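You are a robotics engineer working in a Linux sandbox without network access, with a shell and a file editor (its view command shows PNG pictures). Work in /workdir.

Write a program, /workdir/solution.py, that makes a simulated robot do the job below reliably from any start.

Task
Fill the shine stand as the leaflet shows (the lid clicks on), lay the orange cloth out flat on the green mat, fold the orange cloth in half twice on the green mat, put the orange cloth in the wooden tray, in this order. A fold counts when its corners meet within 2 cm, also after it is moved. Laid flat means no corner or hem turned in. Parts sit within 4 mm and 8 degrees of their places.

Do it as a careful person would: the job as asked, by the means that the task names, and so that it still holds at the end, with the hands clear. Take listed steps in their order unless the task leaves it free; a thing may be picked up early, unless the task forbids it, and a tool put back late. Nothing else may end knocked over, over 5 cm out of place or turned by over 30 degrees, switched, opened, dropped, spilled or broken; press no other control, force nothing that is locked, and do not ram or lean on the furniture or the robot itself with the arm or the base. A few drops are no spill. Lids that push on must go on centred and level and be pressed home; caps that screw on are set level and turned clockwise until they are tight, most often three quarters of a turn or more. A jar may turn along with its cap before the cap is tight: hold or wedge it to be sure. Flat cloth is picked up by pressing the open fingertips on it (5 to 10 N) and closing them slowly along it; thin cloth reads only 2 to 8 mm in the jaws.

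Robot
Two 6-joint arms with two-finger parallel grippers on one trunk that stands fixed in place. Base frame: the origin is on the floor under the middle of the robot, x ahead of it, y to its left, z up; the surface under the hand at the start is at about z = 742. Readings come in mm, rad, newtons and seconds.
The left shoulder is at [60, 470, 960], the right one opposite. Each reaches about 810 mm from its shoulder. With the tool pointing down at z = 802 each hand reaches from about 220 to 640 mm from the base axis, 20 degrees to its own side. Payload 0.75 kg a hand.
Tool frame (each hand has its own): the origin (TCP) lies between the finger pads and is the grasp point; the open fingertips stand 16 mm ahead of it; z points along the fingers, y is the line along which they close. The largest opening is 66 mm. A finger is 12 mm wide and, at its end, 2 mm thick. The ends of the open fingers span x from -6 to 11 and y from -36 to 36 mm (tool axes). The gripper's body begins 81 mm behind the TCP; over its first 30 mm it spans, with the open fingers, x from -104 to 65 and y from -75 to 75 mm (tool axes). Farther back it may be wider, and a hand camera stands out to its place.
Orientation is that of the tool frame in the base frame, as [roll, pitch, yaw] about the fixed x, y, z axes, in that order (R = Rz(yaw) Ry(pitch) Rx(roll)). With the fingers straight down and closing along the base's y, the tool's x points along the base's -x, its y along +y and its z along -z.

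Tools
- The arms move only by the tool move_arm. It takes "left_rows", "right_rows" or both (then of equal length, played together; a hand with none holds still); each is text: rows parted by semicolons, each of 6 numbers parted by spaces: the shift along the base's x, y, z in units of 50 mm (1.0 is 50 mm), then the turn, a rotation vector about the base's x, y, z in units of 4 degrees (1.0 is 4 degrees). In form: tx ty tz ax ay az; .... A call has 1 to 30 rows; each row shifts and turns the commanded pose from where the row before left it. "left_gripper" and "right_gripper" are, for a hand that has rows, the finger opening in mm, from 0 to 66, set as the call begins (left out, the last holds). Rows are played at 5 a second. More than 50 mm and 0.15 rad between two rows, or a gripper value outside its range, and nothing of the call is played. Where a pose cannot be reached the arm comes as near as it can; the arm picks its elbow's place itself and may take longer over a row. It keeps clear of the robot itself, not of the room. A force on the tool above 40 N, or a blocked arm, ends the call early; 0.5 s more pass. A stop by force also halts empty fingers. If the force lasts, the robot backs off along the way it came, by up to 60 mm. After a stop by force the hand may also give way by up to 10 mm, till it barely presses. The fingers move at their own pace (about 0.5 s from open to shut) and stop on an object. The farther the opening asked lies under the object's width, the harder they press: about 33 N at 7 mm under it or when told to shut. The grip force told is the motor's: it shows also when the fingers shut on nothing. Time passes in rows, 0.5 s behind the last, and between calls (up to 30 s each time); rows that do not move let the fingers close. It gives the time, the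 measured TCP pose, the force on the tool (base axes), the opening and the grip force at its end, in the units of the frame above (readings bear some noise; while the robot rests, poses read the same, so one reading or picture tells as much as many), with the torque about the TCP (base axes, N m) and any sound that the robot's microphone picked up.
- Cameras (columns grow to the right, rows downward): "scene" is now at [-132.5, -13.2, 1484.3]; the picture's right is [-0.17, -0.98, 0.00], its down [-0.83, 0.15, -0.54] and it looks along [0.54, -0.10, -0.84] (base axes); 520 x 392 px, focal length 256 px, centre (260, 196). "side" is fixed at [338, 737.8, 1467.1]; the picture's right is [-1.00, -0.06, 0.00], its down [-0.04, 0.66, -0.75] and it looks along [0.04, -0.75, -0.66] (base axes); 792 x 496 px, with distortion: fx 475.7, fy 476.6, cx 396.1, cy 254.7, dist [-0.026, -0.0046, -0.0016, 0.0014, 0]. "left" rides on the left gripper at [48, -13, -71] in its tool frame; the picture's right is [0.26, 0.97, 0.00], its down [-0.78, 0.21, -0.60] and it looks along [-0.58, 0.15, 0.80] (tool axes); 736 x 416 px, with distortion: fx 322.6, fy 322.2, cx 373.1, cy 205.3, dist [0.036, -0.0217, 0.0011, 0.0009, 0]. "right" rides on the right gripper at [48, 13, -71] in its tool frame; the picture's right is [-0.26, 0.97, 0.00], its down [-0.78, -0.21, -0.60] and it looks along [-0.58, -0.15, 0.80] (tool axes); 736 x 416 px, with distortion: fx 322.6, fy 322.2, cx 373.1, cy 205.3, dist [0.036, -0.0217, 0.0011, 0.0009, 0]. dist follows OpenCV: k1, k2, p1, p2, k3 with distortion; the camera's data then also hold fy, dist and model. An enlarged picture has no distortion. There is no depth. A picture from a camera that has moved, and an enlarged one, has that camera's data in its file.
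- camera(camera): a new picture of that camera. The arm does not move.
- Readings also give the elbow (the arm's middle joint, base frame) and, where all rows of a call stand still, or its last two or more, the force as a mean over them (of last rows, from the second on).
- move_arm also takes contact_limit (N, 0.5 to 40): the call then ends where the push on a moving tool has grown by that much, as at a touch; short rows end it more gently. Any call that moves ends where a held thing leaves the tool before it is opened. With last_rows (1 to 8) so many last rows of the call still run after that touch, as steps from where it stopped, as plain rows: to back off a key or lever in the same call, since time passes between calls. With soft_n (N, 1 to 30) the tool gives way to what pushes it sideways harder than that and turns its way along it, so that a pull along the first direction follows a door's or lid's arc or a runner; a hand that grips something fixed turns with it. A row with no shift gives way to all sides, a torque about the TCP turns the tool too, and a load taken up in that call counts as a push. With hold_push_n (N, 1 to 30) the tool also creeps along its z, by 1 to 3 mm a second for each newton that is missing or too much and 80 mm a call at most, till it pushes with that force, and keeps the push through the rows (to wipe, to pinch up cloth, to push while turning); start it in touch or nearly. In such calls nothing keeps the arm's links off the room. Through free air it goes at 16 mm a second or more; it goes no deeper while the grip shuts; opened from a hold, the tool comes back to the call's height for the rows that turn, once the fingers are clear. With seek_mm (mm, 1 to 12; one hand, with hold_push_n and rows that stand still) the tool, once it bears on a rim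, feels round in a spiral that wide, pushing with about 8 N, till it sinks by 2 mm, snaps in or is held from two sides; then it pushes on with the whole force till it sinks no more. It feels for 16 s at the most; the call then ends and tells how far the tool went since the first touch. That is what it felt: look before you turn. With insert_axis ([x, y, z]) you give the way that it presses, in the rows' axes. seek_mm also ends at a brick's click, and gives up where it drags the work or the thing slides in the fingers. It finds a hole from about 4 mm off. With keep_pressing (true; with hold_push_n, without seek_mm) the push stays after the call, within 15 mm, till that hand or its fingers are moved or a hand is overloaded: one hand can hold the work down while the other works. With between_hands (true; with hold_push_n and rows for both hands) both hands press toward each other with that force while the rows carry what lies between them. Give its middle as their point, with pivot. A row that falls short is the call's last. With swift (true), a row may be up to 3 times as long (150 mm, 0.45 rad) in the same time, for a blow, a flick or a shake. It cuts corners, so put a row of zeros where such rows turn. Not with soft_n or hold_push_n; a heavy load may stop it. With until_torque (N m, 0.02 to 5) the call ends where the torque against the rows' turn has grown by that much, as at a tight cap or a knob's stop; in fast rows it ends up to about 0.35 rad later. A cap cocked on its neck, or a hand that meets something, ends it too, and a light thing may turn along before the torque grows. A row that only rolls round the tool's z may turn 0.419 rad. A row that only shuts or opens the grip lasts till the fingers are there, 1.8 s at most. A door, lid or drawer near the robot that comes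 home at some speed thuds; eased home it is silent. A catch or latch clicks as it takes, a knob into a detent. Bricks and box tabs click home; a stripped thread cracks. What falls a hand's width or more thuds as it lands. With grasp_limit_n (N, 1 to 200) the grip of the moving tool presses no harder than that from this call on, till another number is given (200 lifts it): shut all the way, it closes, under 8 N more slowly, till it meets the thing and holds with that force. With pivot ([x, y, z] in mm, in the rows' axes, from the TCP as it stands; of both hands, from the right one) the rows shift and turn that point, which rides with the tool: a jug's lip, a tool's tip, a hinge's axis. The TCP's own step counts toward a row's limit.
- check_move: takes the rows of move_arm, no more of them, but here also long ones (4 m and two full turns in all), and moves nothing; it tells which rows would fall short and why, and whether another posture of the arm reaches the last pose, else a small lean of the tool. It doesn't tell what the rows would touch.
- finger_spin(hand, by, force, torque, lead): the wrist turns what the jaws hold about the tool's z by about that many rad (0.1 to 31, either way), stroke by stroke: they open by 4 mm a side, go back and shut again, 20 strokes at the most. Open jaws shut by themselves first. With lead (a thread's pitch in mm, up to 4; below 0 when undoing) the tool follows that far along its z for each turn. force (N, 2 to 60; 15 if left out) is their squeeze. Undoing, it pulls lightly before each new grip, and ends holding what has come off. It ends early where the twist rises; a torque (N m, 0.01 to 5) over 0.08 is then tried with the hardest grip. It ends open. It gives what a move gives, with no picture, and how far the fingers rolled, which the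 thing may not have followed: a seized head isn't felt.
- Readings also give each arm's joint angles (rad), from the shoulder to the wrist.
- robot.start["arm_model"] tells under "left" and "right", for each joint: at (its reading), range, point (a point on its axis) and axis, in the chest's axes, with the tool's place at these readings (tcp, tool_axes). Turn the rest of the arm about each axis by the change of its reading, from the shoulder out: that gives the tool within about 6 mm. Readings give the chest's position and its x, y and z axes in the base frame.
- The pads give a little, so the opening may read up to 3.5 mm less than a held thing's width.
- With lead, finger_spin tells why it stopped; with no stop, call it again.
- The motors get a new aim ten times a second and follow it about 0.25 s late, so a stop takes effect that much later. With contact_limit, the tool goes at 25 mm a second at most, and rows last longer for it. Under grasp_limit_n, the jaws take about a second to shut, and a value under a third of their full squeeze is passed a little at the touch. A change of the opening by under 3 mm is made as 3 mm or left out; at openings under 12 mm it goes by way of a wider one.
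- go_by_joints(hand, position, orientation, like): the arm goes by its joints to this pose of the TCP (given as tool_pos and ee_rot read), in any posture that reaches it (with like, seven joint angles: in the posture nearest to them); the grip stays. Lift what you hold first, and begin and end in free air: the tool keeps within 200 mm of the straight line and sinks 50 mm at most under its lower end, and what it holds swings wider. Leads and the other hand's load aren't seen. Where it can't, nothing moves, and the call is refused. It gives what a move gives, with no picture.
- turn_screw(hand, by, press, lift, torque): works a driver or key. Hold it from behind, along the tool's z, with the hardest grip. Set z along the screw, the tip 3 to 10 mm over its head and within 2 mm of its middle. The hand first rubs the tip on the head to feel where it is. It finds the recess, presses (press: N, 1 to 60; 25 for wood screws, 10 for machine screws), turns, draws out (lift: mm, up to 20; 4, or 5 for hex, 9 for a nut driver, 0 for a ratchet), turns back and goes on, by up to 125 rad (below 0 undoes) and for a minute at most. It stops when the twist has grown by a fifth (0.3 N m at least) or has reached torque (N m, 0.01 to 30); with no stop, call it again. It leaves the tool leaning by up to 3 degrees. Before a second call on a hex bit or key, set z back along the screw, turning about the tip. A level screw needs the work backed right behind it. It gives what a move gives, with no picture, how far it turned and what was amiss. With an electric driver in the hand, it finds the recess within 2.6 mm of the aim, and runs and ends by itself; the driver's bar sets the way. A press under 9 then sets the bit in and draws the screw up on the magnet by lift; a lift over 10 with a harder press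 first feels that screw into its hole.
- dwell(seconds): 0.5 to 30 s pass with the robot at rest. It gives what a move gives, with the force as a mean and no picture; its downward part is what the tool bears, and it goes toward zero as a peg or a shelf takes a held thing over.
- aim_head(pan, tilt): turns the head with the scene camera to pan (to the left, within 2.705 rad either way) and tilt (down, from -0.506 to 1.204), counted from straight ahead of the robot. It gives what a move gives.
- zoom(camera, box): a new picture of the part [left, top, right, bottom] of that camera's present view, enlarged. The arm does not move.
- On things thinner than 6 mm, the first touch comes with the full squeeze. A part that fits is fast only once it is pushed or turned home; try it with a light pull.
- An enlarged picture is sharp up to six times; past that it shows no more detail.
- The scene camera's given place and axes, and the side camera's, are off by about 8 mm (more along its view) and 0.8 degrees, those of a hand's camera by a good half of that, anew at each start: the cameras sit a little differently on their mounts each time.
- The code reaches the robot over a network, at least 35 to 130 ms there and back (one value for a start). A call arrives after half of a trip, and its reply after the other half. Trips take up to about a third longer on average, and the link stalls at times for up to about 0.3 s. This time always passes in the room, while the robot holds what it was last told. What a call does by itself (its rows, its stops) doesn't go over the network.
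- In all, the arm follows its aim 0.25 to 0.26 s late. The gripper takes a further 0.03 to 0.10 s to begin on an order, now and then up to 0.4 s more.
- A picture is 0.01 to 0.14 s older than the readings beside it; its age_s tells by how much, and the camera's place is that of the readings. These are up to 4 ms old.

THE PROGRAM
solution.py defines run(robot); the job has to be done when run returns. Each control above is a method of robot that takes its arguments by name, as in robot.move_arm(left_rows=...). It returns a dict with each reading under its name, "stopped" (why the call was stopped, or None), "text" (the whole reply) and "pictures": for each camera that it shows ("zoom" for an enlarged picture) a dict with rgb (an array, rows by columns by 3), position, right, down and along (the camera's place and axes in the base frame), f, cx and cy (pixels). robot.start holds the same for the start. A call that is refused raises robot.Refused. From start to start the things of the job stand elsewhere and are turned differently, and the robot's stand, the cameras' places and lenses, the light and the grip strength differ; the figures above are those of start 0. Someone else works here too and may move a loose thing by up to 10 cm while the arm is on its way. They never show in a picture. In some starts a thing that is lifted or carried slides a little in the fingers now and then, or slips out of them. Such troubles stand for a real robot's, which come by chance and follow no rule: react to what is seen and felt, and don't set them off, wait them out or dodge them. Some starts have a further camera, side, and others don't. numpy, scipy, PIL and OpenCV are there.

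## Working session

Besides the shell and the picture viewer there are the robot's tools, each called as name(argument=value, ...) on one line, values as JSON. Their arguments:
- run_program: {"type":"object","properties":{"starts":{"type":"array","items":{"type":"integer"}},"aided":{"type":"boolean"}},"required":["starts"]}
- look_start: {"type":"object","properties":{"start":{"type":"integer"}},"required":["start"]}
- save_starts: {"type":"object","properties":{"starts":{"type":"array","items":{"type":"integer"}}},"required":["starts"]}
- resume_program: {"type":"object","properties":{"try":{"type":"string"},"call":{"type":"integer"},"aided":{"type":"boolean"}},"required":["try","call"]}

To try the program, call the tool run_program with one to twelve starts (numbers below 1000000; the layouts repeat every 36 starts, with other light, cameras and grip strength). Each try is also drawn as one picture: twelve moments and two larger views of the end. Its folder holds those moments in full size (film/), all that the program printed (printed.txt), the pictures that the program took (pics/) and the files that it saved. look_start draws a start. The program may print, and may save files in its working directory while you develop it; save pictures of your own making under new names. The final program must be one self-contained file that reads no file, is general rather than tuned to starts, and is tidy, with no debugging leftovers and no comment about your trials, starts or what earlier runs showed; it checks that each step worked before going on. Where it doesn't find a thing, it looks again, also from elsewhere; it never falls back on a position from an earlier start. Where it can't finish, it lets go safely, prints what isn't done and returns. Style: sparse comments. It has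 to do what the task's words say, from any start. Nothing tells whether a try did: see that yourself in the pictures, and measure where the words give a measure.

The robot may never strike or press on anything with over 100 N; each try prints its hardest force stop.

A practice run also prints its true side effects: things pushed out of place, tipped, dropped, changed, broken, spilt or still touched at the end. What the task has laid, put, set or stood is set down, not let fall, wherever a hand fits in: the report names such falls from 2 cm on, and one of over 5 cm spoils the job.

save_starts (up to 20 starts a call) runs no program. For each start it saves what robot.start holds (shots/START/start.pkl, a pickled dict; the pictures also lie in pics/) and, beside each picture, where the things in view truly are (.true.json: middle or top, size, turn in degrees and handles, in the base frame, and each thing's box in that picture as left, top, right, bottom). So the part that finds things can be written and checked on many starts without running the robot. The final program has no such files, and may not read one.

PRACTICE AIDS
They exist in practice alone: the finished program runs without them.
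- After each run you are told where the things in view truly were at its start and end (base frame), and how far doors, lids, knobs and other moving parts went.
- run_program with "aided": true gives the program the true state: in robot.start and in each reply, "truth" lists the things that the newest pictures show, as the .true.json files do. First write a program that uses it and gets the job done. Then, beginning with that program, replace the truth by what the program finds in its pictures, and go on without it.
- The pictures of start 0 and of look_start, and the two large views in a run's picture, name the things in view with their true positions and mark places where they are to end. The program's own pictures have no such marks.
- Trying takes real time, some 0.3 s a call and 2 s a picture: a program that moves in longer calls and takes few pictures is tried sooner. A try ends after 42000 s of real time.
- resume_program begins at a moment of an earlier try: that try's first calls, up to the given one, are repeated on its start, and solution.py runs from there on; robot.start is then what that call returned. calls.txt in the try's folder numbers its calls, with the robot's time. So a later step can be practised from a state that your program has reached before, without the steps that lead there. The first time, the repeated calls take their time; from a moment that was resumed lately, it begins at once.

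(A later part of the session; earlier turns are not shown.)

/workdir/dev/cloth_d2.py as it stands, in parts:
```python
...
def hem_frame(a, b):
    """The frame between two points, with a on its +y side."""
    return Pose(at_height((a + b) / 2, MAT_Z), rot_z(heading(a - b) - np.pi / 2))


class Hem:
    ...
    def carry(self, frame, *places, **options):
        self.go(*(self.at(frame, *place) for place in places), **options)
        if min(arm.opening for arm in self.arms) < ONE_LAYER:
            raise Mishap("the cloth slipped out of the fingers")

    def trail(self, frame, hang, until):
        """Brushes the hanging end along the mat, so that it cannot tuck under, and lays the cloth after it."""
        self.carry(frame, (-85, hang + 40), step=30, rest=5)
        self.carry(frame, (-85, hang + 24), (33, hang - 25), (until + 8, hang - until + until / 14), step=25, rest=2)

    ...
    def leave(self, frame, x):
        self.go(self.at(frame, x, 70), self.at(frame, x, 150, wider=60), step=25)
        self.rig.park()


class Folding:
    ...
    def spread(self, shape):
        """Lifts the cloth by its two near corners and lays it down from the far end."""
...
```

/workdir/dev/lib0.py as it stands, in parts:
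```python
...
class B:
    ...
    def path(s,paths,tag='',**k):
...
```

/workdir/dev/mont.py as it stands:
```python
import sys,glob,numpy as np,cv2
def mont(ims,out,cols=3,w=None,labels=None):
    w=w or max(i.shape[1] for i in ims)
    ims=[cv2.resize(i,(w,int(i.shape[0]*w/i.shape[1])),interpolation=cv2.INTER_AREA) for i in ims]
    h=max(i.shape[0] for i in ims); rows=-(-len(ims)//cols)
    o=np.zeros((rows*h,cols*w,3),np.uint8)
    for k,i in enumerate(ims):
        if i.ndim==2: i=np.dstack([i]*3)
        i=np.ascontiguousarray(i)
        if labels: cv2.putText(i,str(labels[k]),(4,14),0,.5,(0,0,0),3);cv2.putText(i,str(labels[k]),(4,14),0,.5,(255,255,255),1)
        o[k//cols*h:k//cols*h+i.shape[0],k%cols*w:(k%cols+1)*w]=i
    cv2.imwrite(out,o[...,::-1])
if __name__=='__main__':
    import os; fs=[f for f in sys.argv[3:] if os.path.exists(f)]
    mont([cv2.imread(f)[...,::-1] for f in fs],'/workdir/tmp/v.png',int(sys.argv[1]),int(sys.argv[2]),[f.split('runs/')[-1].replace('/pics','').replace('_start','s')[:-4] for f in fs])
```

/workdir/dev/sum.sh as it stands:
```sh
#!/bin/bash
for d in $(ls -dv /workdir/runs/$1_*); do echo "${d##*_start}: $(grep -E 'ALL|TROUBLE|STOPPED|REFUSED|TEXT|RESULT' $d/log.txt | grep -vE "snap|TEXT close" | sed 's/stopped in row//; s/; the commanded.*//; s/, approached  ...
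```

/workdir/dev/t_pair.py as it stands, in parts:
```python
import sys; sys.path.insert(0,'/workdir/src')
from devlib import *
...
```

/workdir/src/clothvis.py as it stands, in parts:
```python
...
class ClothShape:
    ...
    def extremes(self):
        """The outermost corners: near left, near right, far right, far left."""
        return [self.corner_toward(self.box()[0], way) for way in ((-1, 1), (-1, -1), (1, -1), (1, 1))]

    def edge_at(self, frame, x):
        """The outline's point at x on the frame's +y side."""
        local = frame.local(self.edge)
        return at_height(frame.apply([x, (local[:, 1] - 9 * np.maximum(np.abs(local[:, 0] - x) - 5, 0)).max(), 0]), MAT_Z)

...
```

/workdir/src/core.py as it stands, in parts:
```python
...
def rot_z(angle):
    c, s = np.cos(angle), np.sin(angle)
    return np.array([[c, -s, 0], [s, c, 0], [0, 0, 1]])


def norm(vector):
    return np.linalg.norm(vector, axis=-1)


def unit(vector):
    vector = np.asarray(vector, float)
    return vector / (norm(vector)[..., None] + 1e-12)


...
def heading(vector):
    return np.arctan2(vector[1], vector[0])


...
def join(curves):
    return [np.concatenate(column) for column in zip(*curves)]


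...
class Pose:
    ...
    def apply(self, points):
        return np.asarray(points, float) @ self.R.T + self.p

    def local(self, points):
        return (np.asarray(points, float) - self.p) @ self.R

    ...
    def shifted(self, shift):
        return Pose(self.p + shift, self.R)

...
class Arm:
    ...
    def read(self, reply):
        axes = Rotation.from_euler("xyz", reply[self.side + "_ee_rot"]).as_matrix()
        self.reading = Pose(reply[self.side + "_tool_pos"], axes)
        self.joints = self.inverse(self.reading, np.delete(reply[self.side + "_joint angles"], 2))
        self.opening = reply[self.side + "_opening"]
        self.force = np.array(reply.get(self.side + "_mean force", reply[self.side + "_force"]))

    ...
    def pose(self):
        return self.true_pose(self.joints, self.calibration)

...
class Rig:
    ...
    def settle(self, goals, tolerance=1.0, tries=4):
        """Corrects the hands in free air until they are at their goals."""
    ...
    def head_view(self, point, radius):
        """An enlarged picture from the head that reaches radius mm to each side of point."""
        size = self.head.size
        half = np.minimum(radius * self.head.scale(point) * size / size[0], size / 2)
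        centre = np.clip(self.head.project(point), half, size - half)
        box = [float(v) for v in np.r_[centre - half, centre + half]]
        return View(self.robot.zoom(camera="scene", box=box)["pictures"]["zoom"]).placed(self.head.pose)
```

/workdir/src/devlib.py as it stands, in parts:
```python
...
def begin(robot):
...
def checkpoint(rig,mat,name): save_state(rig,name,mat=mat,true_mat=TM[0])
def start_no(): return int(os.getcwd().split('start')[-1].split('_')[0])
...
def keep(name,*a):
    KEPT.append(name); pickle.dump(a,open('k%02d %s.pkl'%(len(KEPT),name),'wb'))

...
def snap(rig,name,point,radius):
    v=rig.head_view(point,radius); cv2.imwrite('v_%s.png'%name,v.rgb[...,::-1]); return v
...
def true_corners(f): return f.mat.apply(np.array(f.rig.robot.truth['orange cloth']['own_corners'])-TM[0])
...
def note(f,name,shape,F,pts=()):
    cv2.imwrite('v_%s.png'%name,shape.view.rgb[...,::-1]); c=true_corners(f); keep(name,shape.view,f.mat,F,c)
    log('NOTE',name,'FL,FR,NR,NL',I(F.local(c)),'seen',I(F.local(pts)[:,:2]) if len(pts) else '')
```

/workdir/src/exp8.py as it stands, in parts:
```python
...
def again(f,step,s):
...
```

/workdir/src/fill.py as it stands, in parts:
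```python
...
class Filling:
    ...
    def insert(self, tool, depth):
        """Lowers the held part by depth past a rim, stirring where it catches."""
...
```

View /workdir/tmp/v.png

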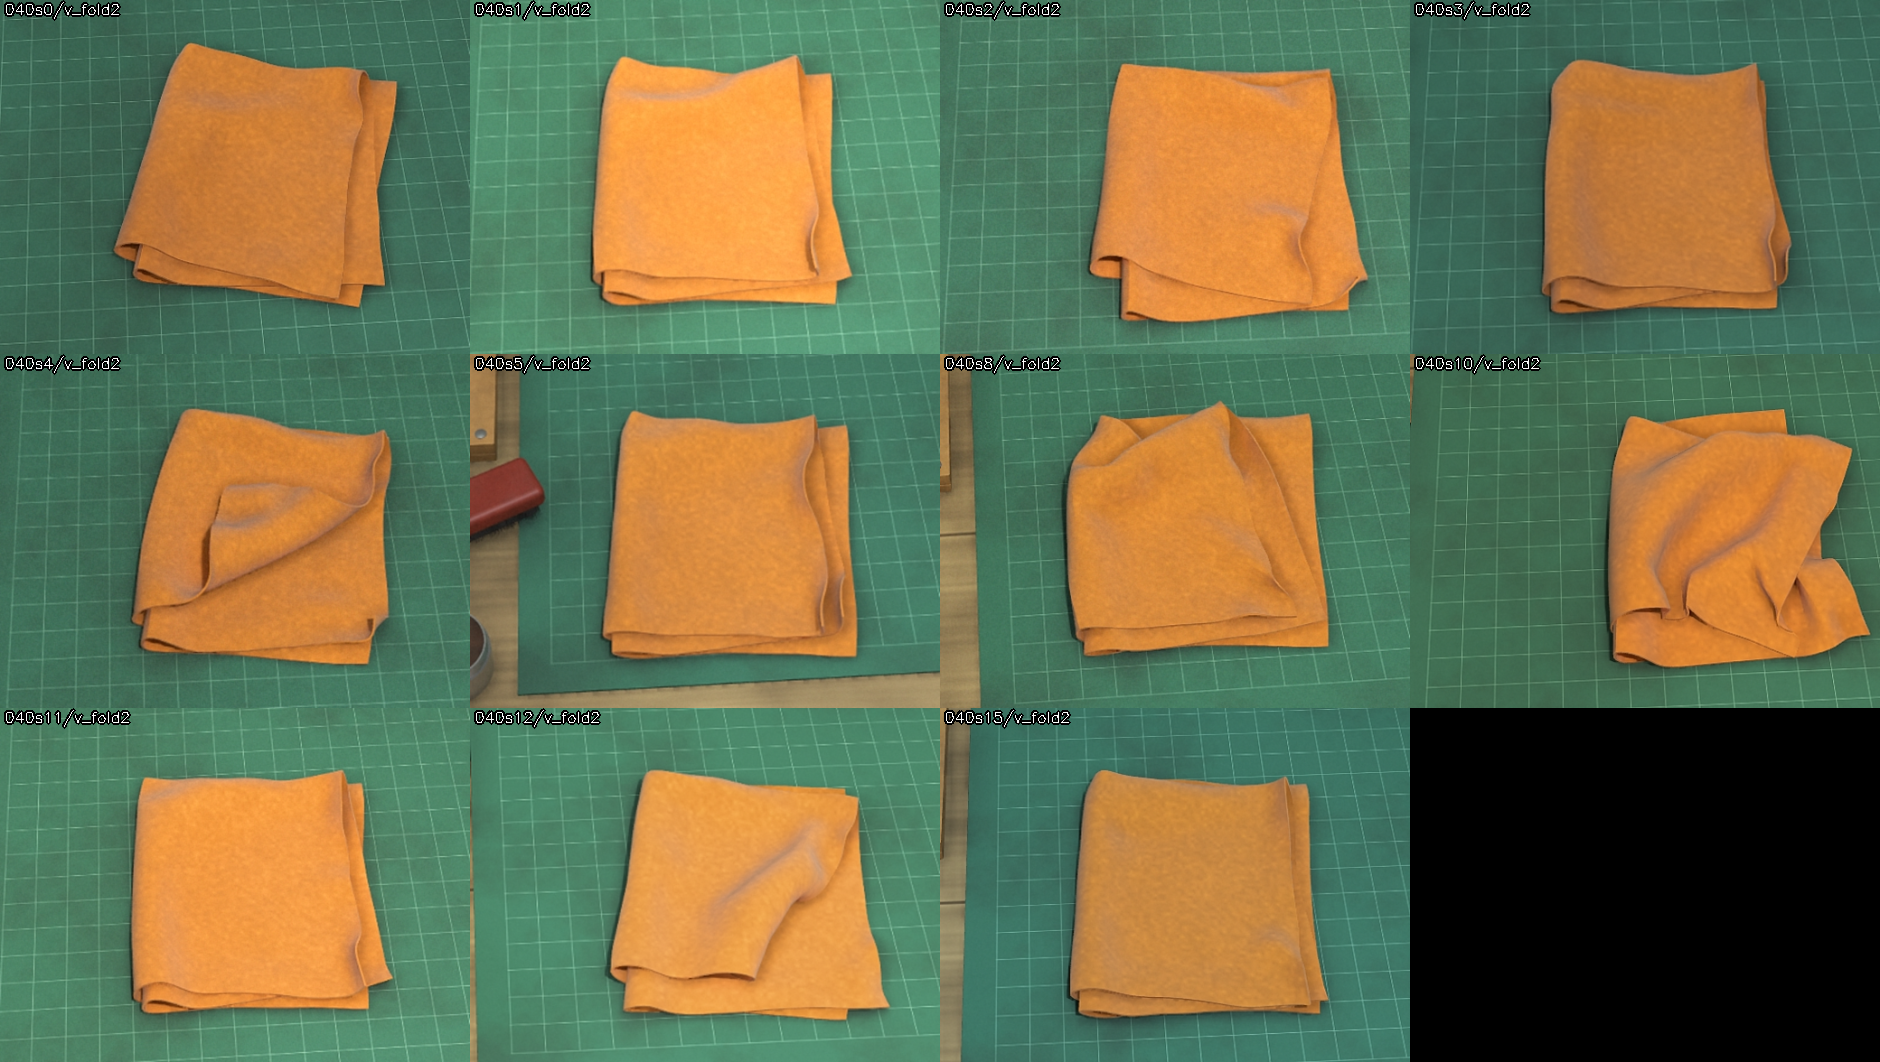

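```bash
cd /workdir
cat > src/exp10.py <<'E'
from exp9 import *
def sag(s):
    c=[k.p for k in s.extremes()]; out=[]
    for a,b in zip(c,c[1:]+c[:1]):
        F=Pose((a+b)/2,rot_z(heading(a-b))); out.append(F.local(s.edge_at(F,0))[1])
    return I(out)
def midline(s):
    nl,nr,fr,fl=c=[k.p for k in s.extremes()]; m=np.mean(c,0)
    return Pose(m,rot_z(heading(unit(fl-nr)+unit(fr-nl))))
def chord(s,F,x,ia,ib):
    B=F@Pose(np.zeros(3),rot_z(np.pi))
    return s.edge_at(F,x)-ia*F.R[:,1],s.edge_at(B,-x)+ib*F.R[:,1]
def nip(f,hem,E,o,force,limit,z=1.5,first=True):
    rig=f.rig
    if first: hem.go(hem.at(E,0,150,wider=60))
    hem.go(hem.at(E,0,50),grip=o); hem.go(hem.at(E,0,z+16)); rig.settle(hem.at(E,0,z+14),1.5,2)
    hem.go(hem.at(E,0,z),step=5,free=False); hem.go(hem.at(E,0,z),rows=2,push=-force*UP); t=rig.reply['t']
    pre=[E.local(a.pose.apply(FINGERTIP))[0] for a in hem.arms]; lv=[np.degrees(a.pose.R[2,1]*(a.pose.R[:,1]@E.R[:,0])) for a in hem.arms]
    hem.go(hem.at(E,0,z),rows=2,push=-force*UP,grip=0,grasp_limit_n=limit); t=rig.reply['t']-t; o1=[a.opening for a in hem.arms]
    if limit<200: hem.go(hem.at(E,0,z),rows=1,push=-force*UP,grip=0,grasp_limit_n=200)
    post=[E.local(a.pose.apply(FINGERTIP))[0] for a in hem.arms]
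    return 't%.1f '%t+' '.join('%s x%.0f>%.0f lv%.1f o%.1f>%.1f'%(a.side[0],pre[i],post[i],lv[i],o1[i],a.opening) for i,a in enumerate(hem.arms))
def trials(f,s,sets):
    rig=f.rig; M=midline(s)
    for k,(x,(o,force,limit)) in enumerate(zip((-100,-50,45),sets)):
        a,b=chord(s,M,x,12,12); E,hem=hem_frame(a,b),Hem(rig,rig.arms,norm(a-b)); c0=true_corners(f)
        txt=nip(f,hem,E,o,force,limit,first=k==0); rig.head_view(M.p,250); d=(true_corners(f)-c0)@E.R[:,0]
        log('NIP',(o,force,limit),txt,'drawn F/N left %.0f %.0f right %.0f %.0f'%(-d[0],d[3],-d[1],d[2]))
        hem.go(hem.at(E,0,1.5),rows=2,push=-force*UP,grip=o+2); hem.go(hem.at(E,0,50),step=20)
        if k<2: rig.head_view(M.p,250)
    hem.leave(E,0); return f.see()
def lay(f,hem,G,hang,z=4):
    hem.trail(G,hang,hang-40); hem.carry(G,(hang-12,24,25),(hang-2,z+9,30),step=12)
    hem.go(hem.at(G,hang-2,z+9,30),grip=26); hem.go({a:a.aim.shifted(-40*a.aim.R[:,2]) for a in hem.arms},step=12); hem.leave(G,hang)
def m1(f,s,p):
    rig=f.rig; M=midline(s)@Pose(np.zeros(3),rot_z(np.pi)); a,b=chord(s,M,0,12,12); E,hem=hem_frame(a,b),Hem(rig,(f.right,f.left),norm(a-b))
    log('RESULT',nip(f,hem,E,*p)); hem.span-=3; hem.carry(E,(0,35),step=15); hem.carry(E,(0,200),step=25)
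    G=Pose([525,-65,MAT_Z],rot_z(np.pi)); lay(f,hem,G,175-p[0]/2)
    s=f.see(G.apply([87,0,0]),200); note(f,'fold1',s,f.mat); log('RESULT m1',spread(true_corners(f),1)); checkpoint(rig,f.mat,'fold1'); return s
def m2(f,s,p):
    rig=f.rig; nl,nr,fr,fl=c=[k.p for k in s.extremes()]; M=hem_frame((fr+fl)/2,(nl+nr)/2)
    a,b=chord(s,M,0,8,10); E,hem=hem_frame(a,b),Hem(rig,(f.right,f.left),norm(a-b))
    log('RESULT',nip(f,hem,E,*p,z=2.5)); hem.span-=2; hem.carry(E,(0,35),step=15); snap(rig,'up',E.p,200); hem.carry(E,(0,170),step=25)
    G=Pose([440,35,MAT_Z],rot_z(-np.pi/2)); lay(f,hem,G,145-p[0]/2,7)
    s=f.see(G.apply([72,0,0]),150); note(f,'fold2',s,f.mat); log('RESULT m2',spread(true_corners(f),2)); checkpoint(rig,f.mat,'fold2'); return s
E
cat > solution.py <<'E'
import sys; sys.path.insert(0,'/workdir/src')
from exp10 import *
def run(robot):
    i=[2,3,4,10,11,17].index(start_no())
    S=[(40,7,200),(40,7,20),(40,15,200),(40,15,25),(40,4,6),(26,10,200)]; S=S[i:]+S[:i]
    try:
        rig,mat=begin(robot); f=Folding(rig,mat); s=f.see()
        for k in (0,3):
            s=again(f,f.spread,s); log('RESULT sag N,R,F,L',sag(s)); s=trials(f,s,S[k:k+3])
        s=again(f,f.spread,s); note(f,'flat',s,mat); checkpoint(rig,mat,'flat')
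        p=[(40,10,200),(40,12,22)][i%2]
        m2(f,m1(f,s,p),p)
    except Trouble as e: log('TROUBLE',e)
E
```

```text
(no output)
```

run_program(starts=[2,3,4,10,11,17], aided=true)

```text
start 2: the program ran to its end; ended at 170 s after 112 calls; force stops 0; side effects: sh cloth is still touched; picture: runs/041_start2/film.png
truly, at the start (base frame, mm): small wax tin middle [346.0, 220.0, 754.0], turned -91.0 degrees; white lotion bottle middle [277.0, 337.0, 775.0], turned 16.0 degrees; red shine brush middle [412.0, 205.0, 755.0], turned -93.0 degrees; dauber middle [405.0, 330.0, 797.0], turned -90.0 degrees; blue tin lid middle [487.0, 374.0, 745.0], turned 3.0 degrees; orange cloth middle [465.0, -57.0, 753.0], its own corners [[538.0, 55.0, 744.0], [622.0, -76.0, 743.0], [438.0, -206.0, 743.0], [276.0, 5.0, 743.0]], 52% lying open; green mat top [495.0, -100.0, 742.0], turned -90.0 degrees; wooden tray top [465.0, -450.0, 745.0], turned -90.0 degrees; steel shank middle [355.0, 450.0, 762.0], turned 0.0 degrees; cork filler middle [460.0, 450.0, 762.0], turned 0.0 degrees
truly, at the end (base frame, mm): small wax tin middle [346.0, 220.0, 754.0], turned -91.0 degrees; white lotion bottle middle [277.0, 337.0, 775.0], turned 16.0 degrees; red shine brush middle [412.0, 205.0, 755.0], turned -93.0 degrees; dauber middle [405.0, 330.0, 797.0], turned -90.0 degrees; blue tin lid middle [487.0, 374.0, 745.0], turned 3.0 degrees; orange cloth middle [437.0, -149.0, 745.0], its own corners [[582.0, 21.0, 743.0], [611.0, -274.0, 743.0], [290.0, -302.0, 743.0], [292.0, -4.0, 743.0]], 89% lying open; green mat top [495.0, -100.0, 742.0], turned -90.0 degrees; wooden tray top [465.0, -450.0, 745.0], turned -90.0 degrees; wooden tray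 middle [465.0, -450.0, 753.0], turned -90.0 degrees; leaflet middle [831.0, 47.0, 873.0], turned -89.0 degrees

start 3: the program ran to its end; ended at 239 s after 147 calls; force stops 0; side effects: sh cloth is still touched; picture: runs/041_start3/film.png
truly, at the start (base frame, mm): small wax tin middle [305.0, 183.0, 754.0], turned 148.0 degrees; white lotion bottle middle [502.0, 366.0, 775.0], turned 154.0 degrees; red shine brush middle [406.0, 233.0, 755.0], turned -81.0 degrees; dauber middle [405.0, 330.0, 797.0], turned -90.0 degrees; blue tin lid middle [332.0, 305.0, 745.0], turned -2.0 degrees; orange cloth middle [461.0, -102.0, 753.0], its own corners [[550.0, -2.0, 744.0], [613.0, -147.0, 743.0], [410.0, -242.0, 743.0], [287.0, -8.0, 743.0]], 52% lying open; green mat top [495.0, -100.0, 742.0], turned -90.0 degrees; wooden tray top [465.0, -450.0, 745.0], turned -90.0 degrees; steel shank middle [355.0, 450.0, 762.0], turned 0.0 degrees; cork filler middle [460.0, 450.0, 762.0], turned 0.0 degrees; pale heel lift middle [355.0, 541.0, 763.0], turned -90.0 degrees; dark heel lift middle [460.0, 541.0, 763.0], turned -90.0 degrees
truly, at the end (base frame, mm): small wax tin middle [305.0, 183.0, 754.0], turned 148.0 degrees; white lotion bottle middle [502.0, 366.0, 775.0], turned 154.0 degrees; red shine brush middle [406.0, 233.0, 755.0], turned -81.0 degrees; dauber middle [405.0, 330.0, 797.0], turned -90.0 degrees; blue tin lid middle [332.0, 305.0, 745.0], turned -2.0 degrees; orange cloth middle [451.0, -54.0, 747.0], its own corners [[530.0, 106.0, 752.0], [539.0, -189.0, 749.0], [539.0, -201.0, 748.0], [528.0, 99.0, 748.0]], 51% lying open; green mat top [495.0, -100.0, 742.0], turned -90.0 degrees; wooden tray top [465.0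, -450.0, 745.0], turned -90.0 degrees; wooden tray middle [465.0, -450.0, 753.0], turned -90.0 degrees; steel shank middle [355.0, 450.0, 762.0], turned 0.0 degrees; cork filler middle [460.0, 450.0, 762.0], turned 0.0 degrees

start 4: the program ran to its end; ended at 139 s after 90 calls; force stops 0; side effects: sh cloth is still touched; picture: runs/041_start4/film.png
truly, at the start (base frame, mm): small wax tin middle [480.0, 358.0, 754.0], turned 55.0 degrees; white lotion bottle middle [297.0, 305.0, 775.0], turned -129.0 degrees; red shine brush middle [370.0, 193.0, 755.0], turned 87.0 degrees; dauber middle [405.0, 330.0, 797.0], turned -90.0 degrees; blue tin lid middle [298.0, 380.0, 745.0], turned 7.0 degrees; orange cloth middle [519.0, -73.0, 753.0], its own corners [[587.0, 42.0, 745.0], [676.0, -89.0, 743.0], [500.0, -219.0, 743.0], [331.0, -14.0, 743.0]], 52% lying open; green mat top [495.0, -100.0, 742.0], turned -90.0 degrees; wooden tray top [465.0, -450.0, 745.0], turned -90.0 degrees; cork filler middle [460.0, 450.0, 762.0], turned 0.0 degrees; steel shank middle [355.0, 450.0, 762.0], turned 0.0 degrees; dark heel lift middle [460.0, 541.0, 763.0], turned -90.0 degrees; pale heel lift middle [355.0, 541.0, 763.0], turned -90.0 degrees; steel toe plate middle [566.0, 538.0, 761.0], turned -90.0 degrees
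truly, at the end (base frame, mm): small wax tin middle [480.0, 358.0, 754.0], turned 55.0 degrees; white lotion bottle middle [297.0, 305.0, 775.0], turned -129.0 degrees; red shine brush middle [370.0, 193.0, 755.0], turned 87.0 degrees; dauber middle [405.0, 330.0, 797.0], turned -90.0 degrees; blue tin lid middle [298.0, 380.0, 745.0], turned 7.0 degrees; orange cloth middle [454.0, -155.0, 743.0], its own corners [[629.0, 6.0, 743.0], [634.0, -289.0, 743.0], [286.0, -304.0, 743.0], [290.0, -8.0, 743.0]], 98% lying open; green mat top [495.0, -100.0, 742.0], turned -90.0 degrees; wooden tray middle [465.0, -450.0, 753.0], turned -90.0 degrees

start 10: the program ran to its end; ended at 58 s after 34 calls; force stops 0; side effects: sh cloth is still touched; picture: runs/041_start10/film.png
truly, at the start (base frame, mm): small wax tin middle [313.0, 166.0, 754.0], turned 143.0 degrees; white lotion bottle middle [367.0, 384.0, 775.0], turned 167.0 degrees; red shine brush middle [405.0, 229.0, 755.0], turned -80.0 degrees; dauber middle [405.0, 330.0, 797.0], turned -90.0 degrees; blue tin lid middle [320.0, 289.0, 745.0], turned -137.0 degrees; orange cloth middle [512.0, -76.0, 753.0], its own corners [[587.0, 34.0, 743.0], [668.0, -104.0, 743.0], [482.0, -224.0, 743.0], [328.0, -9.0, 745.0]], 52% lying open; green mat top [495.0, -100.0, 742.0], turned -90.0 degrees; wooden tray top [465.0, -450.0, 745.0], turned -90.0 degrees; steel shank middle [355.0, 450.0, 762.0], turned 0.0 degrees; cork filler middle [460.0, 450.0, 762.0], turned 0.0 degrees
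truly, at the end (base frame, mm): small wax tin middle [313.0, 166.0, 754.0], turned 143.0 degrees; white lotion bottle middle [367.0, 384.0, 775.0], turned 167.0 degrees; red shine brush middle [405.0, 229.0, 755.0], turned -80.0 degrees; dauber middle [405.0, 330.0, 797.0], turned -90.0 degrees; blue tin lid middle [320.0, 289.0, 745.0], turned -137.0 degrees; orange cloth middle [447.0, -159.0, 744.0], its own corners [[623.0, -2.0, 744.0], [616.0, -294.0, 743.0], [289.0, -305.0, 743.0], [289.0, -13.0, 743.0]], 93% lying open; green mat top [495.0, -100.0, 742.0], turned -90.0 degrees; wooden tray top [465.0, -450.0, 745.0], turned -90.0 degrees; wooden tray middle [465.0, -450.0, 753.0], turned -90.0 degrees

start 11: the program ran to its end; ended at 66 s after 49 calls; force stops 0; side effects: sh cloth is still touched; picture: runs/041_start11/film.png
truly, at the start (base frame, mm): small wax tin middle [325.0, 147.0, 754.0], turned -152.0 degrees; white lotion bottle middle [306.0, 364.0, 775.0], turned -131.0 degrees; red shine brush middle [414.0, 207.0, 755.0], turned -83.0 degrees; dauber middle [405.0, 330.0, 797.0], turned -90.0 degrees; blue tin lid middle [334.0, 255.0, 745.0], turned 135.0 degrees; orange cloth middle [540.0, -94.0, 752.0], its own corners [[645.0, -12.0, 744.0], [682.0, -166.0, 743.0], [461.0, -225.0, 743.0], [384.0, 28.0, 743.0]], 53% lying open; green mat top [495.0, -100.0, 742.0], turned -90.0 degrees; wooden tray top [465.0, -450.0, 745.0], turned -90.0 degrees; steel shank middle [355.0, 450.0, 762.0], turned 0.0 degrees; cork filler middle [460.0, 450.0, 762.0], turned 0.0 degrees; pale heel lift middle [355.0, 541.0, 763.0], turned -90.0 degrees; dark heel lift middle [460.0, 541.0, 763.0], turned -90.0 degrees
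truly, at the end (base frame, mm): small wax tin middle [325.0, 147.0, 754.0], turned -152.0 degrees; white lotion bottle middle [306.0, 364.0, 775.0], turned -131.0 degrees; red shine brush middle [414.0, 207.0, 755.0], turned -83.0 degrees; dauber middle [405.0, 330.0, 797.0], turned -90.0 degrees; blue tin lid middle [334.0, 255.0, 745.0], turned 135.0 degrees; orange cloth middle [438.0, -151.0, 745.0], its own corners [[588.0, 17.0, 744.0], [611.0, -278.0, 743.0], [283.0, -300.0, 743.0], [301.0, -4.0, 743.0]], 89% lying open; green mat top [495.0, -100.0, 742.0], turned -90.0 degrees; wooden tray top [465.0, -450.0, 745.0], turned -90.0 degrees; wooden tray middle [465.0, -450.0, 753.0], turned -90.0 degrees; leaflet middle [829.0, 100.0, 873.0], turned -90.0 degrees

start 17: the program ran to its end; ended at 233 s after 144 calls; force stops 0; side effects: sh cloth is still touched; picture: runs/041_start17/film.png
truly, at the start (base frame, mm): small wax tin middle [301.0, 134.0, 756.0], turned 109.0 degrees; white lotion bottle middle [296.0, 389.0, 775.0], turned -10.0 degrees; red shine brush middle [397.0, 216.0, 755.0], turned 93.0 degrees; dauber middle [405.0, 330.0, 797.0], turned -90.0 degrees; blue tin lid middle [315.0, 254.0, 745.0], turned 102.0 degrees; orange cloth middle [494.0, -130.0, 753.0], its own corners [[604.0, -54.0, 744.0], [631.0, -209.0, 743.0], [413.0, -253.0, 743.0], [347.0, 1.0, 743.0]], 52% lying open; green mat top [495.0, -100.0, 742.0], turned -90.0 degrees; wooden tray top [465.0, -450.0, 745.0], turned -90.0 degrees; steel shank middle [355.0, 450.0, 762.0], turned 0.0 degrees; cork filler middle [460.0, 450.0, 762.0], turned 0.0 degrees; wooden tray middle [465.0, -450.0, 753.0], turned -90.0 degrees; pale heel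 lift middle [355.0, 541.0, 763.0], turned -90.0 degrees; dark heel lift middle [460.0, 541.0, 763.0], turned -90.0 degrees
truly, at the end (base frame, mm): small wax tin middle [301.0, 134.0, 756.0], turned 109.0 degrees; white lotion bottle middle [296.0, 389.0, 775.0], turned -10.0 degrees; red shine brush middle [397.0, 216.0, 755.0], turned 93.0 degrees; dauber middle [405.0, 330.0, 797.0], turned -90.0 degrees; blue tin lid middle [315.0, 254.0, 745.0], turned 102.0 degrees; orange cloth middle [464.0, -61.0, 747.0], its own corners [[544.0, 98.0, 751.0], [550.0, -197.0, 746.0], [551.0, -208.0, 746.0], [537.0, 92.0, 747.0]], 50% lying open; green mat top [495.0, -100.0, 742.0], turned -90.0 degrees; wooden tray top [465.0, -450.0, 745.0], turned -90.0 degrees; wooden tray middle [465.0, -450.0, 753.0], turned -90.0 degrees; steel shank middle [355.0, 450.0, 762.0], turned 0.0 degrees; cork filler middle [460.0, 450.0, 762.0], turned 0.0 degrees; leaflet middle [829.0, 100.0, 873.0], turned -90.0 degrees
```

```bash
cd /workdir && dev/sum.sh 041 80; grep -h NIP runs/041_*/log.txt | sort | cut -c5-; python3 dev/mont.py 4 470 $(ls -v runs/041_*/v_fold[12].png)
```

```text
2: sag N,R,F,L [10,7,-6,-4]|sag N,R,F,L [16,7,-5,-5]|TEXT 110 left hand out of reach (row 1: the arm is stretched; short by 0.0 mm an|TROUBLE a move with the cloth was cut short| 
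3: sag N,R,F,L [13,7,-5,-4]|sag N,R,F,L [10,9,-5,-4]|t5.8 r x1>3 lv0.1 o2.4>2.4 l x-0>2 lv-0.3 o6.3>6.3|TEXT 145 left hand out of reach (row 5: joint 6 at its end (1 is at the shoulder|TEXT 145 right hand out of reach (row 5: joint 6 at its end (1 is at the shoulde|TROUBLE a move with the cloth was cut short| 
4: sag N,R,F,L [12,9,-5,-4]|sag N,R,F,L [9,12,-5,-3]|TEXT 88 left hand out of reach (row 1: the arm can't take that pose from this po|TROUBLE a move with the cloth was cut short| 
10: sag N,R,F,L [11,8,-8,-3]|TEXT 32 left hand out of reach (row 1: the arm can't take that pose from this po|TROUBLE a move with the cloth was cut short| 
11: sag N,R,F,L [11,9,-5,-3]|TEXT 47 left hand out of reach (row 1: the arm is stretched; short by 0.0 mm and|TROUBLE a move with the cloth was cut short| 
17: sag N,R,F,L [13,8,-5,-4]|sag N,R,F,L [13,11,-5,-4]|t3.2 r x-0>2 lv-0.1 o2.6>2.3 l x-1>1 lv-0.3 o2.6>2.3|TEXT 142 left hand out of reach (row 5: joint 6 at its end (1 is at the shoulder|TEXT 142 right hand out of reach (row 5: joint 6 at its end (1 is at the shoulde|TROUBLE a move with the cloth was cut short| 
(26, 10, 200) t1.2 l x0>0 lv0.1 o0.0>0.0 r x-0>-1 lv0.4 o0.0>0.0 drawn F/N left 9 4 right 4 5
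(26, 10, 200) t1.6 l x-0>-1 lv-0.0 o2.4>2.4 r x-1>1 lv-0.1 o8.4>8.4 drawn F/N left 30 20 right 15 3
(26, 10, 200) t5.8 l x-1>-6 lv1.7 o4.0>4.0 r x0>-1 lv0.1 o4.0>4.0 drawn F/N left 1 -1 right 11 -2
(26, 10, 200) t5.8 l x-1>1 lv-0.2 o8.1>8.1 r x-1>-1 lv0.0 o6.4>6.4 drawn F/N left 8 38 right 4 -1
(26, 10, 200) t5.9 l x1>1 lv-0.0 o7.5>7.5 r x0>-2 lv0.4 o9.3>9.3 drawn F/N left 12 4 right 22 -1
(40, 15, 200) t5.7 l x1>-4 lv2.1 o6.9>6.9 r x1>-0 lv0.3 o3.0>3.0 drawn F/N left 9 0 right 20 -1
(40, 15, 200) t5.8 l x0>-2 lv0.2 o5.3>5.3 r x-1>1 lv0.0 o3.2>3.2 drawn F/N left 28 14 right 15 13
(40, 15, 200) t5.9 l x-1>1 lv-0.2 o2.4>2.4 r x-1>-1 lv-0.2 o6.6>6.6 drawn F/N left 15 5 right 12 15
(40, 15, 200) t5.9 l x1>-2 lv0.1 o3.5>3.5 r x-0>1 lv0.0 o4.9>4.9 drawn F/N left 34 19 right 19 25
(40, 15, 25) t1.2 l x-0>-9 lv1.9 o0.0>0.0 r x-0>-1 lv0.0 o3.6>3.6 drawn F/N left -11 -1 right 37 -0
(40, 15, 25) t2.2 l x-1>-0 lv-0.1 o3.2>3.2 r x0>-3 lv0.3 o9.9>9.6 drawn F/N left 19 14 right 35 7
(40, 15, 25) t2.3 l x-0>-6 lv0.1 o2.3>2.3 r x-0>-1 lv0.0 o2.1>2.1 drawn F/N left 20 12 right 23 24
(40, 15, 25) t2.4 l x-0>1 lv-0.0 o2.4>2.4 r x-0>1 lv0.2 o2.4>2.4 drawn F/N left 15 -6 right 15 10
(40, 15, 25) t5.7 l x-1>-5 lv0.2 o2.9>2.9 r x0>0 lv0.1 o2.5>2.5 drawn F/N left 19 11 right 18 7
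(40, 4, 6) t3.2 l x-0>-1 lv2.0 o2.7>2.7 r x-1>-1 lv0.0 o2.2>1.5 drawn F/N left 14 -2 right 18 10
(40, 4, 6) t3.3 l x1>-3 lv0.2 o7.0>7.0 r x-1>-0 lv-0.1 o9.0>2.3 drawn F/N left 33 -2 right 19 1
(40, 4, 6) t3.4 l x0>-0 lv0.1 o9.8>2.9 r x-1>-0 lv-0.1 o2.5>2.5 drawn F/N left 32 12 right 12 9
(40, 4, 6) t3.6 l x1>-1 lv0.2 o8.0>8.0 r x1>1 lv0.2 o2.4>2.4 drawn F/N left 21 14 right 19 12
(40, 4, 6) t4.3 l x-0>-0 lv-0.1 o2.7>2.7 r x-1>-1 lv-0.0 o2.1>2.1 drawn F/N left 15 19 right 16 29
(40, 7, 20) t3.2 l x-1>-3 lv2.1 o9.0>2.0 r x0>0 lv0.1 o2.6>2.3 drawn F/N left 21 -4 right 29 21
(40, 7, 20) t5.8 l x-1>-2 lv-0.1 o3.1>3.1 r x-1>1 lv-0.0 o3.6>3.6 drawn F/N left 26 14 right 13 12
(40, 7, 20) t5.9 l x-1>-1 lv-0.1 o2.4>2.4 r x-2>-0 lv-0.2 o5.4>5.4 drawn F/N left 17 17 right 13 21
(40, 7, 200) t5.8 l x1>-0 lv0.3 o5.0>5.0 r x-1>0 lv-0.0 o4.6>4.6 drawn F/N left 22 14 right 17 12
(40, 7, 200) t5.9 l x-0>-3 lv2.1 o0.0>0.0 r x-2>-1 lv-0.3 o3.6>3.6 drawn F/N left -13 -2 right 19 0
(40, 7, 200) t5.9 l x0>-0 lv0.1 o2.9>2.9 r x1>0 lv0.3 o2.6>2.6 drawn F/N left 17 4 right 13 14ls: cannot access 'runs/041_*/v_fold[12].png': No such file or directory
Traceback (most recent call last):
  File "/workdir/dev/mont.py", line 15, in <module>
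    mont([cv2.imread(f)[...,::-1] for f in fs],'/workdir/tmp/v.png',int(sys.argv[1]),int(sys.argv[2]),[f.split('runs/')[-1].replace('/pics','').replace('_start','s')[:-4] for f in fs])
    ~~~~^^^^^^^^^^^^^^^^^^^^^^^^^^^^^^^^^^^^^^^^^^^^^^^^^^^^^^^^^^^^^^^^^^^^^^^^^^^^^^^^^^^^^^^^^^^^^^^^^^^^^^^^^^^^^^^^^^^^^^^^^^^^^^^^^^^^^^^^^^^^^^^^^^^^^^^^^^^^^^^^^^^^^^^^^^^^^^^^
  File "/workdir/dev/mont.py", line 5, in mont
    h=max(i.shape[0] for i in ims); rows=-(-len(ims)//cols)
ValueError: max() iterable argument is empty
```

View /workdir/tmp/v.png

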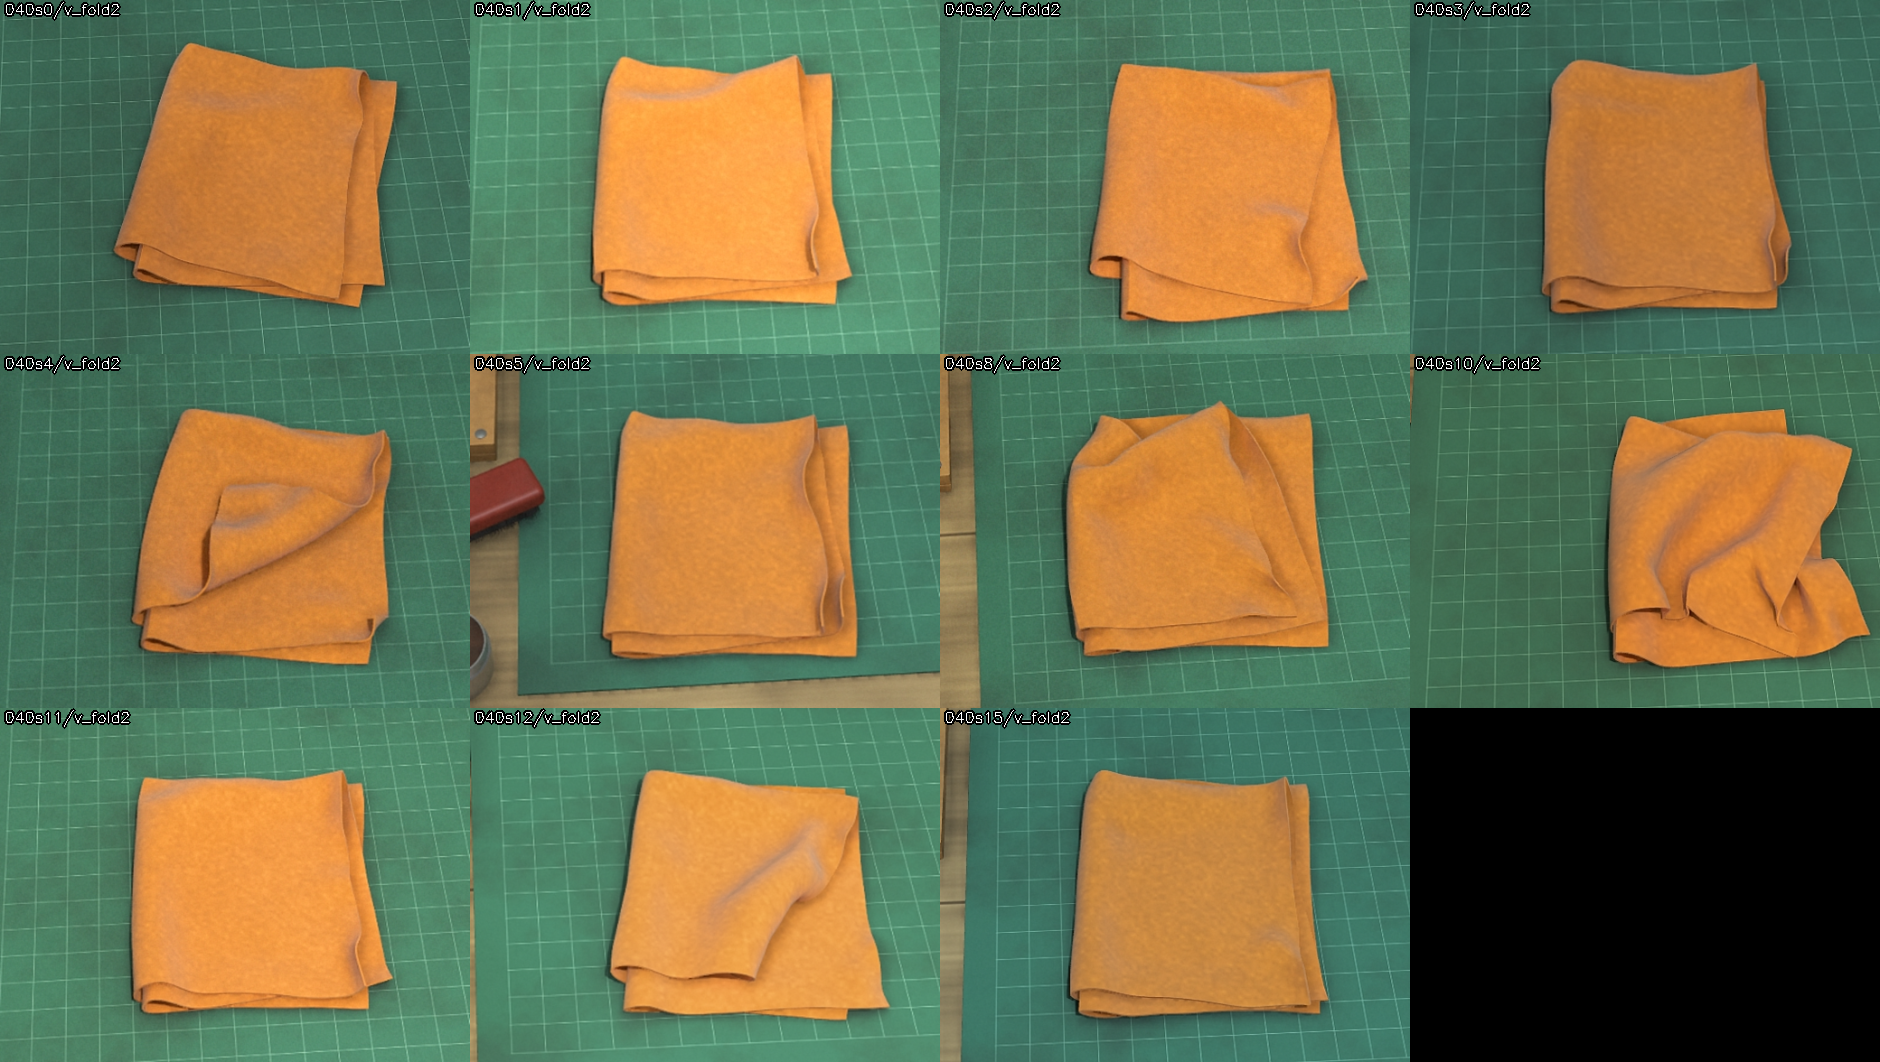

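```bash
cd /workdir
python3 - <<'E'
import re
s=open('/workdir/src/exp10.py').read()
s=s[:s.index('def lay(')]+'''def lay(f,hem,G,hang,z=4,roll=10):
    hem.trail(G,hang,hang-40); snap(f.rig,'comb%d'%z,G.p,200); log('TR comb',I(G.local(true_corners(f))))
    hem.carry(G,(hang-14,24,roll),(hang-4,z+7,roll),step=12)
    hem.go(hem.at(G,hang-4,z+7,roll),grip=26); hem.go(hem.at(G,hang+34,z+8),step=10); hem.leave(G,hang+34)
def tent(f,hem,E,h,tag):
    hem.carry(E,(0,35),step=15); hem.carry(E,(0,h),step=15,rest=1); v=snap(f.rig,tag,E.p,230); c=true_corners(f); keep(tag,v,f.mat,E,c); log('TR',tag,I(E.local(c)),'o',[round(a.opening,1) for a in hem.arms])
def m1(f,s,p):
    rig=f.rig; M=midline(s)@Pose(np.zeros(3),rot_z(np.pi)); a,b=chord(s,M,0,12,12); E,hem=hem_frame(a,b),Hem(rig,(f.right,f.left),norm(a-b))
    log('TR before',I(E.local(true_corners(f))[:,0]))
    log('RESULT',nip(f,hem,E,*p)); hem.span-=3; tent(f,hem,E,90,'tent1'); hem.carry(E,(0,200),step=25)
    G=Pose([505,-70,MAT_Z],rot_z(np.pi)); lay(f,hem,G,175-p[0]/2)
    s=f.see(G.apply([87,0,0]),200); note(f,'fold1',s,f.mat); log('RESULT m1',spread(true_corners(f),1)); checkpoint(rig,f.mat,'fold1'); return s
def m2(f,s,p):
    rig=f.rig; nl,nr,fr,fl=c=[k.p for k in s.extremes()]; M=hem_frame(fl,fr)@Pose(np.zeros(3),rot_z(-np.pi/2))
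    a,b=chord(s,M,0,9,10); E,hem=hem_frame(a,b),Hem(rig,(f.right,f.left),norm(a-b)); log('TR before',I(E.local(true_corners(f))[:,:2]))
    log('RESULT',nip(f,hem,E,*p,z=2.5)); hem.span-=2; tent(f,hem,E,75,'tent2'); hem.carry(E,(0,170),step=25)
    G=Pose([430,35,MAT_Z],rot_z(-np.pi/2)); lay(f,hem,G,145-p[0]/2,7,0)
    s=f.see(G.apply([72,0,0]),150); note(f,'fold2',s,G); log('RESULT m2',spread(true_corners(f),2)); checkpoint(rig,f.mat,'fold2'); return s
'''
open('/workdir/src/exp10.py','w').write(s)
E
cat > solution.py <<'E'
import sys; sys.path.insert(0,'/workdir/src')
from exp10 import *
def run(robot):
    i=[2,3,4,10,11,17].index(start_no())
    try:
        rig,mat=begin(robot); f=Folding(rig,mat); s=f.see()
        s=again(f,f.spread,s); note(f,'flat',s,mat); checkpoint(rig,mat,'flat')
        p=[(40,8,200),(40,12,22),(40,5,6)][i%3]
        m2(f,m1(f,s,p),p)
    except Trouble as e: log('TROUBLE',e)
E
```

```text
(no output)
```

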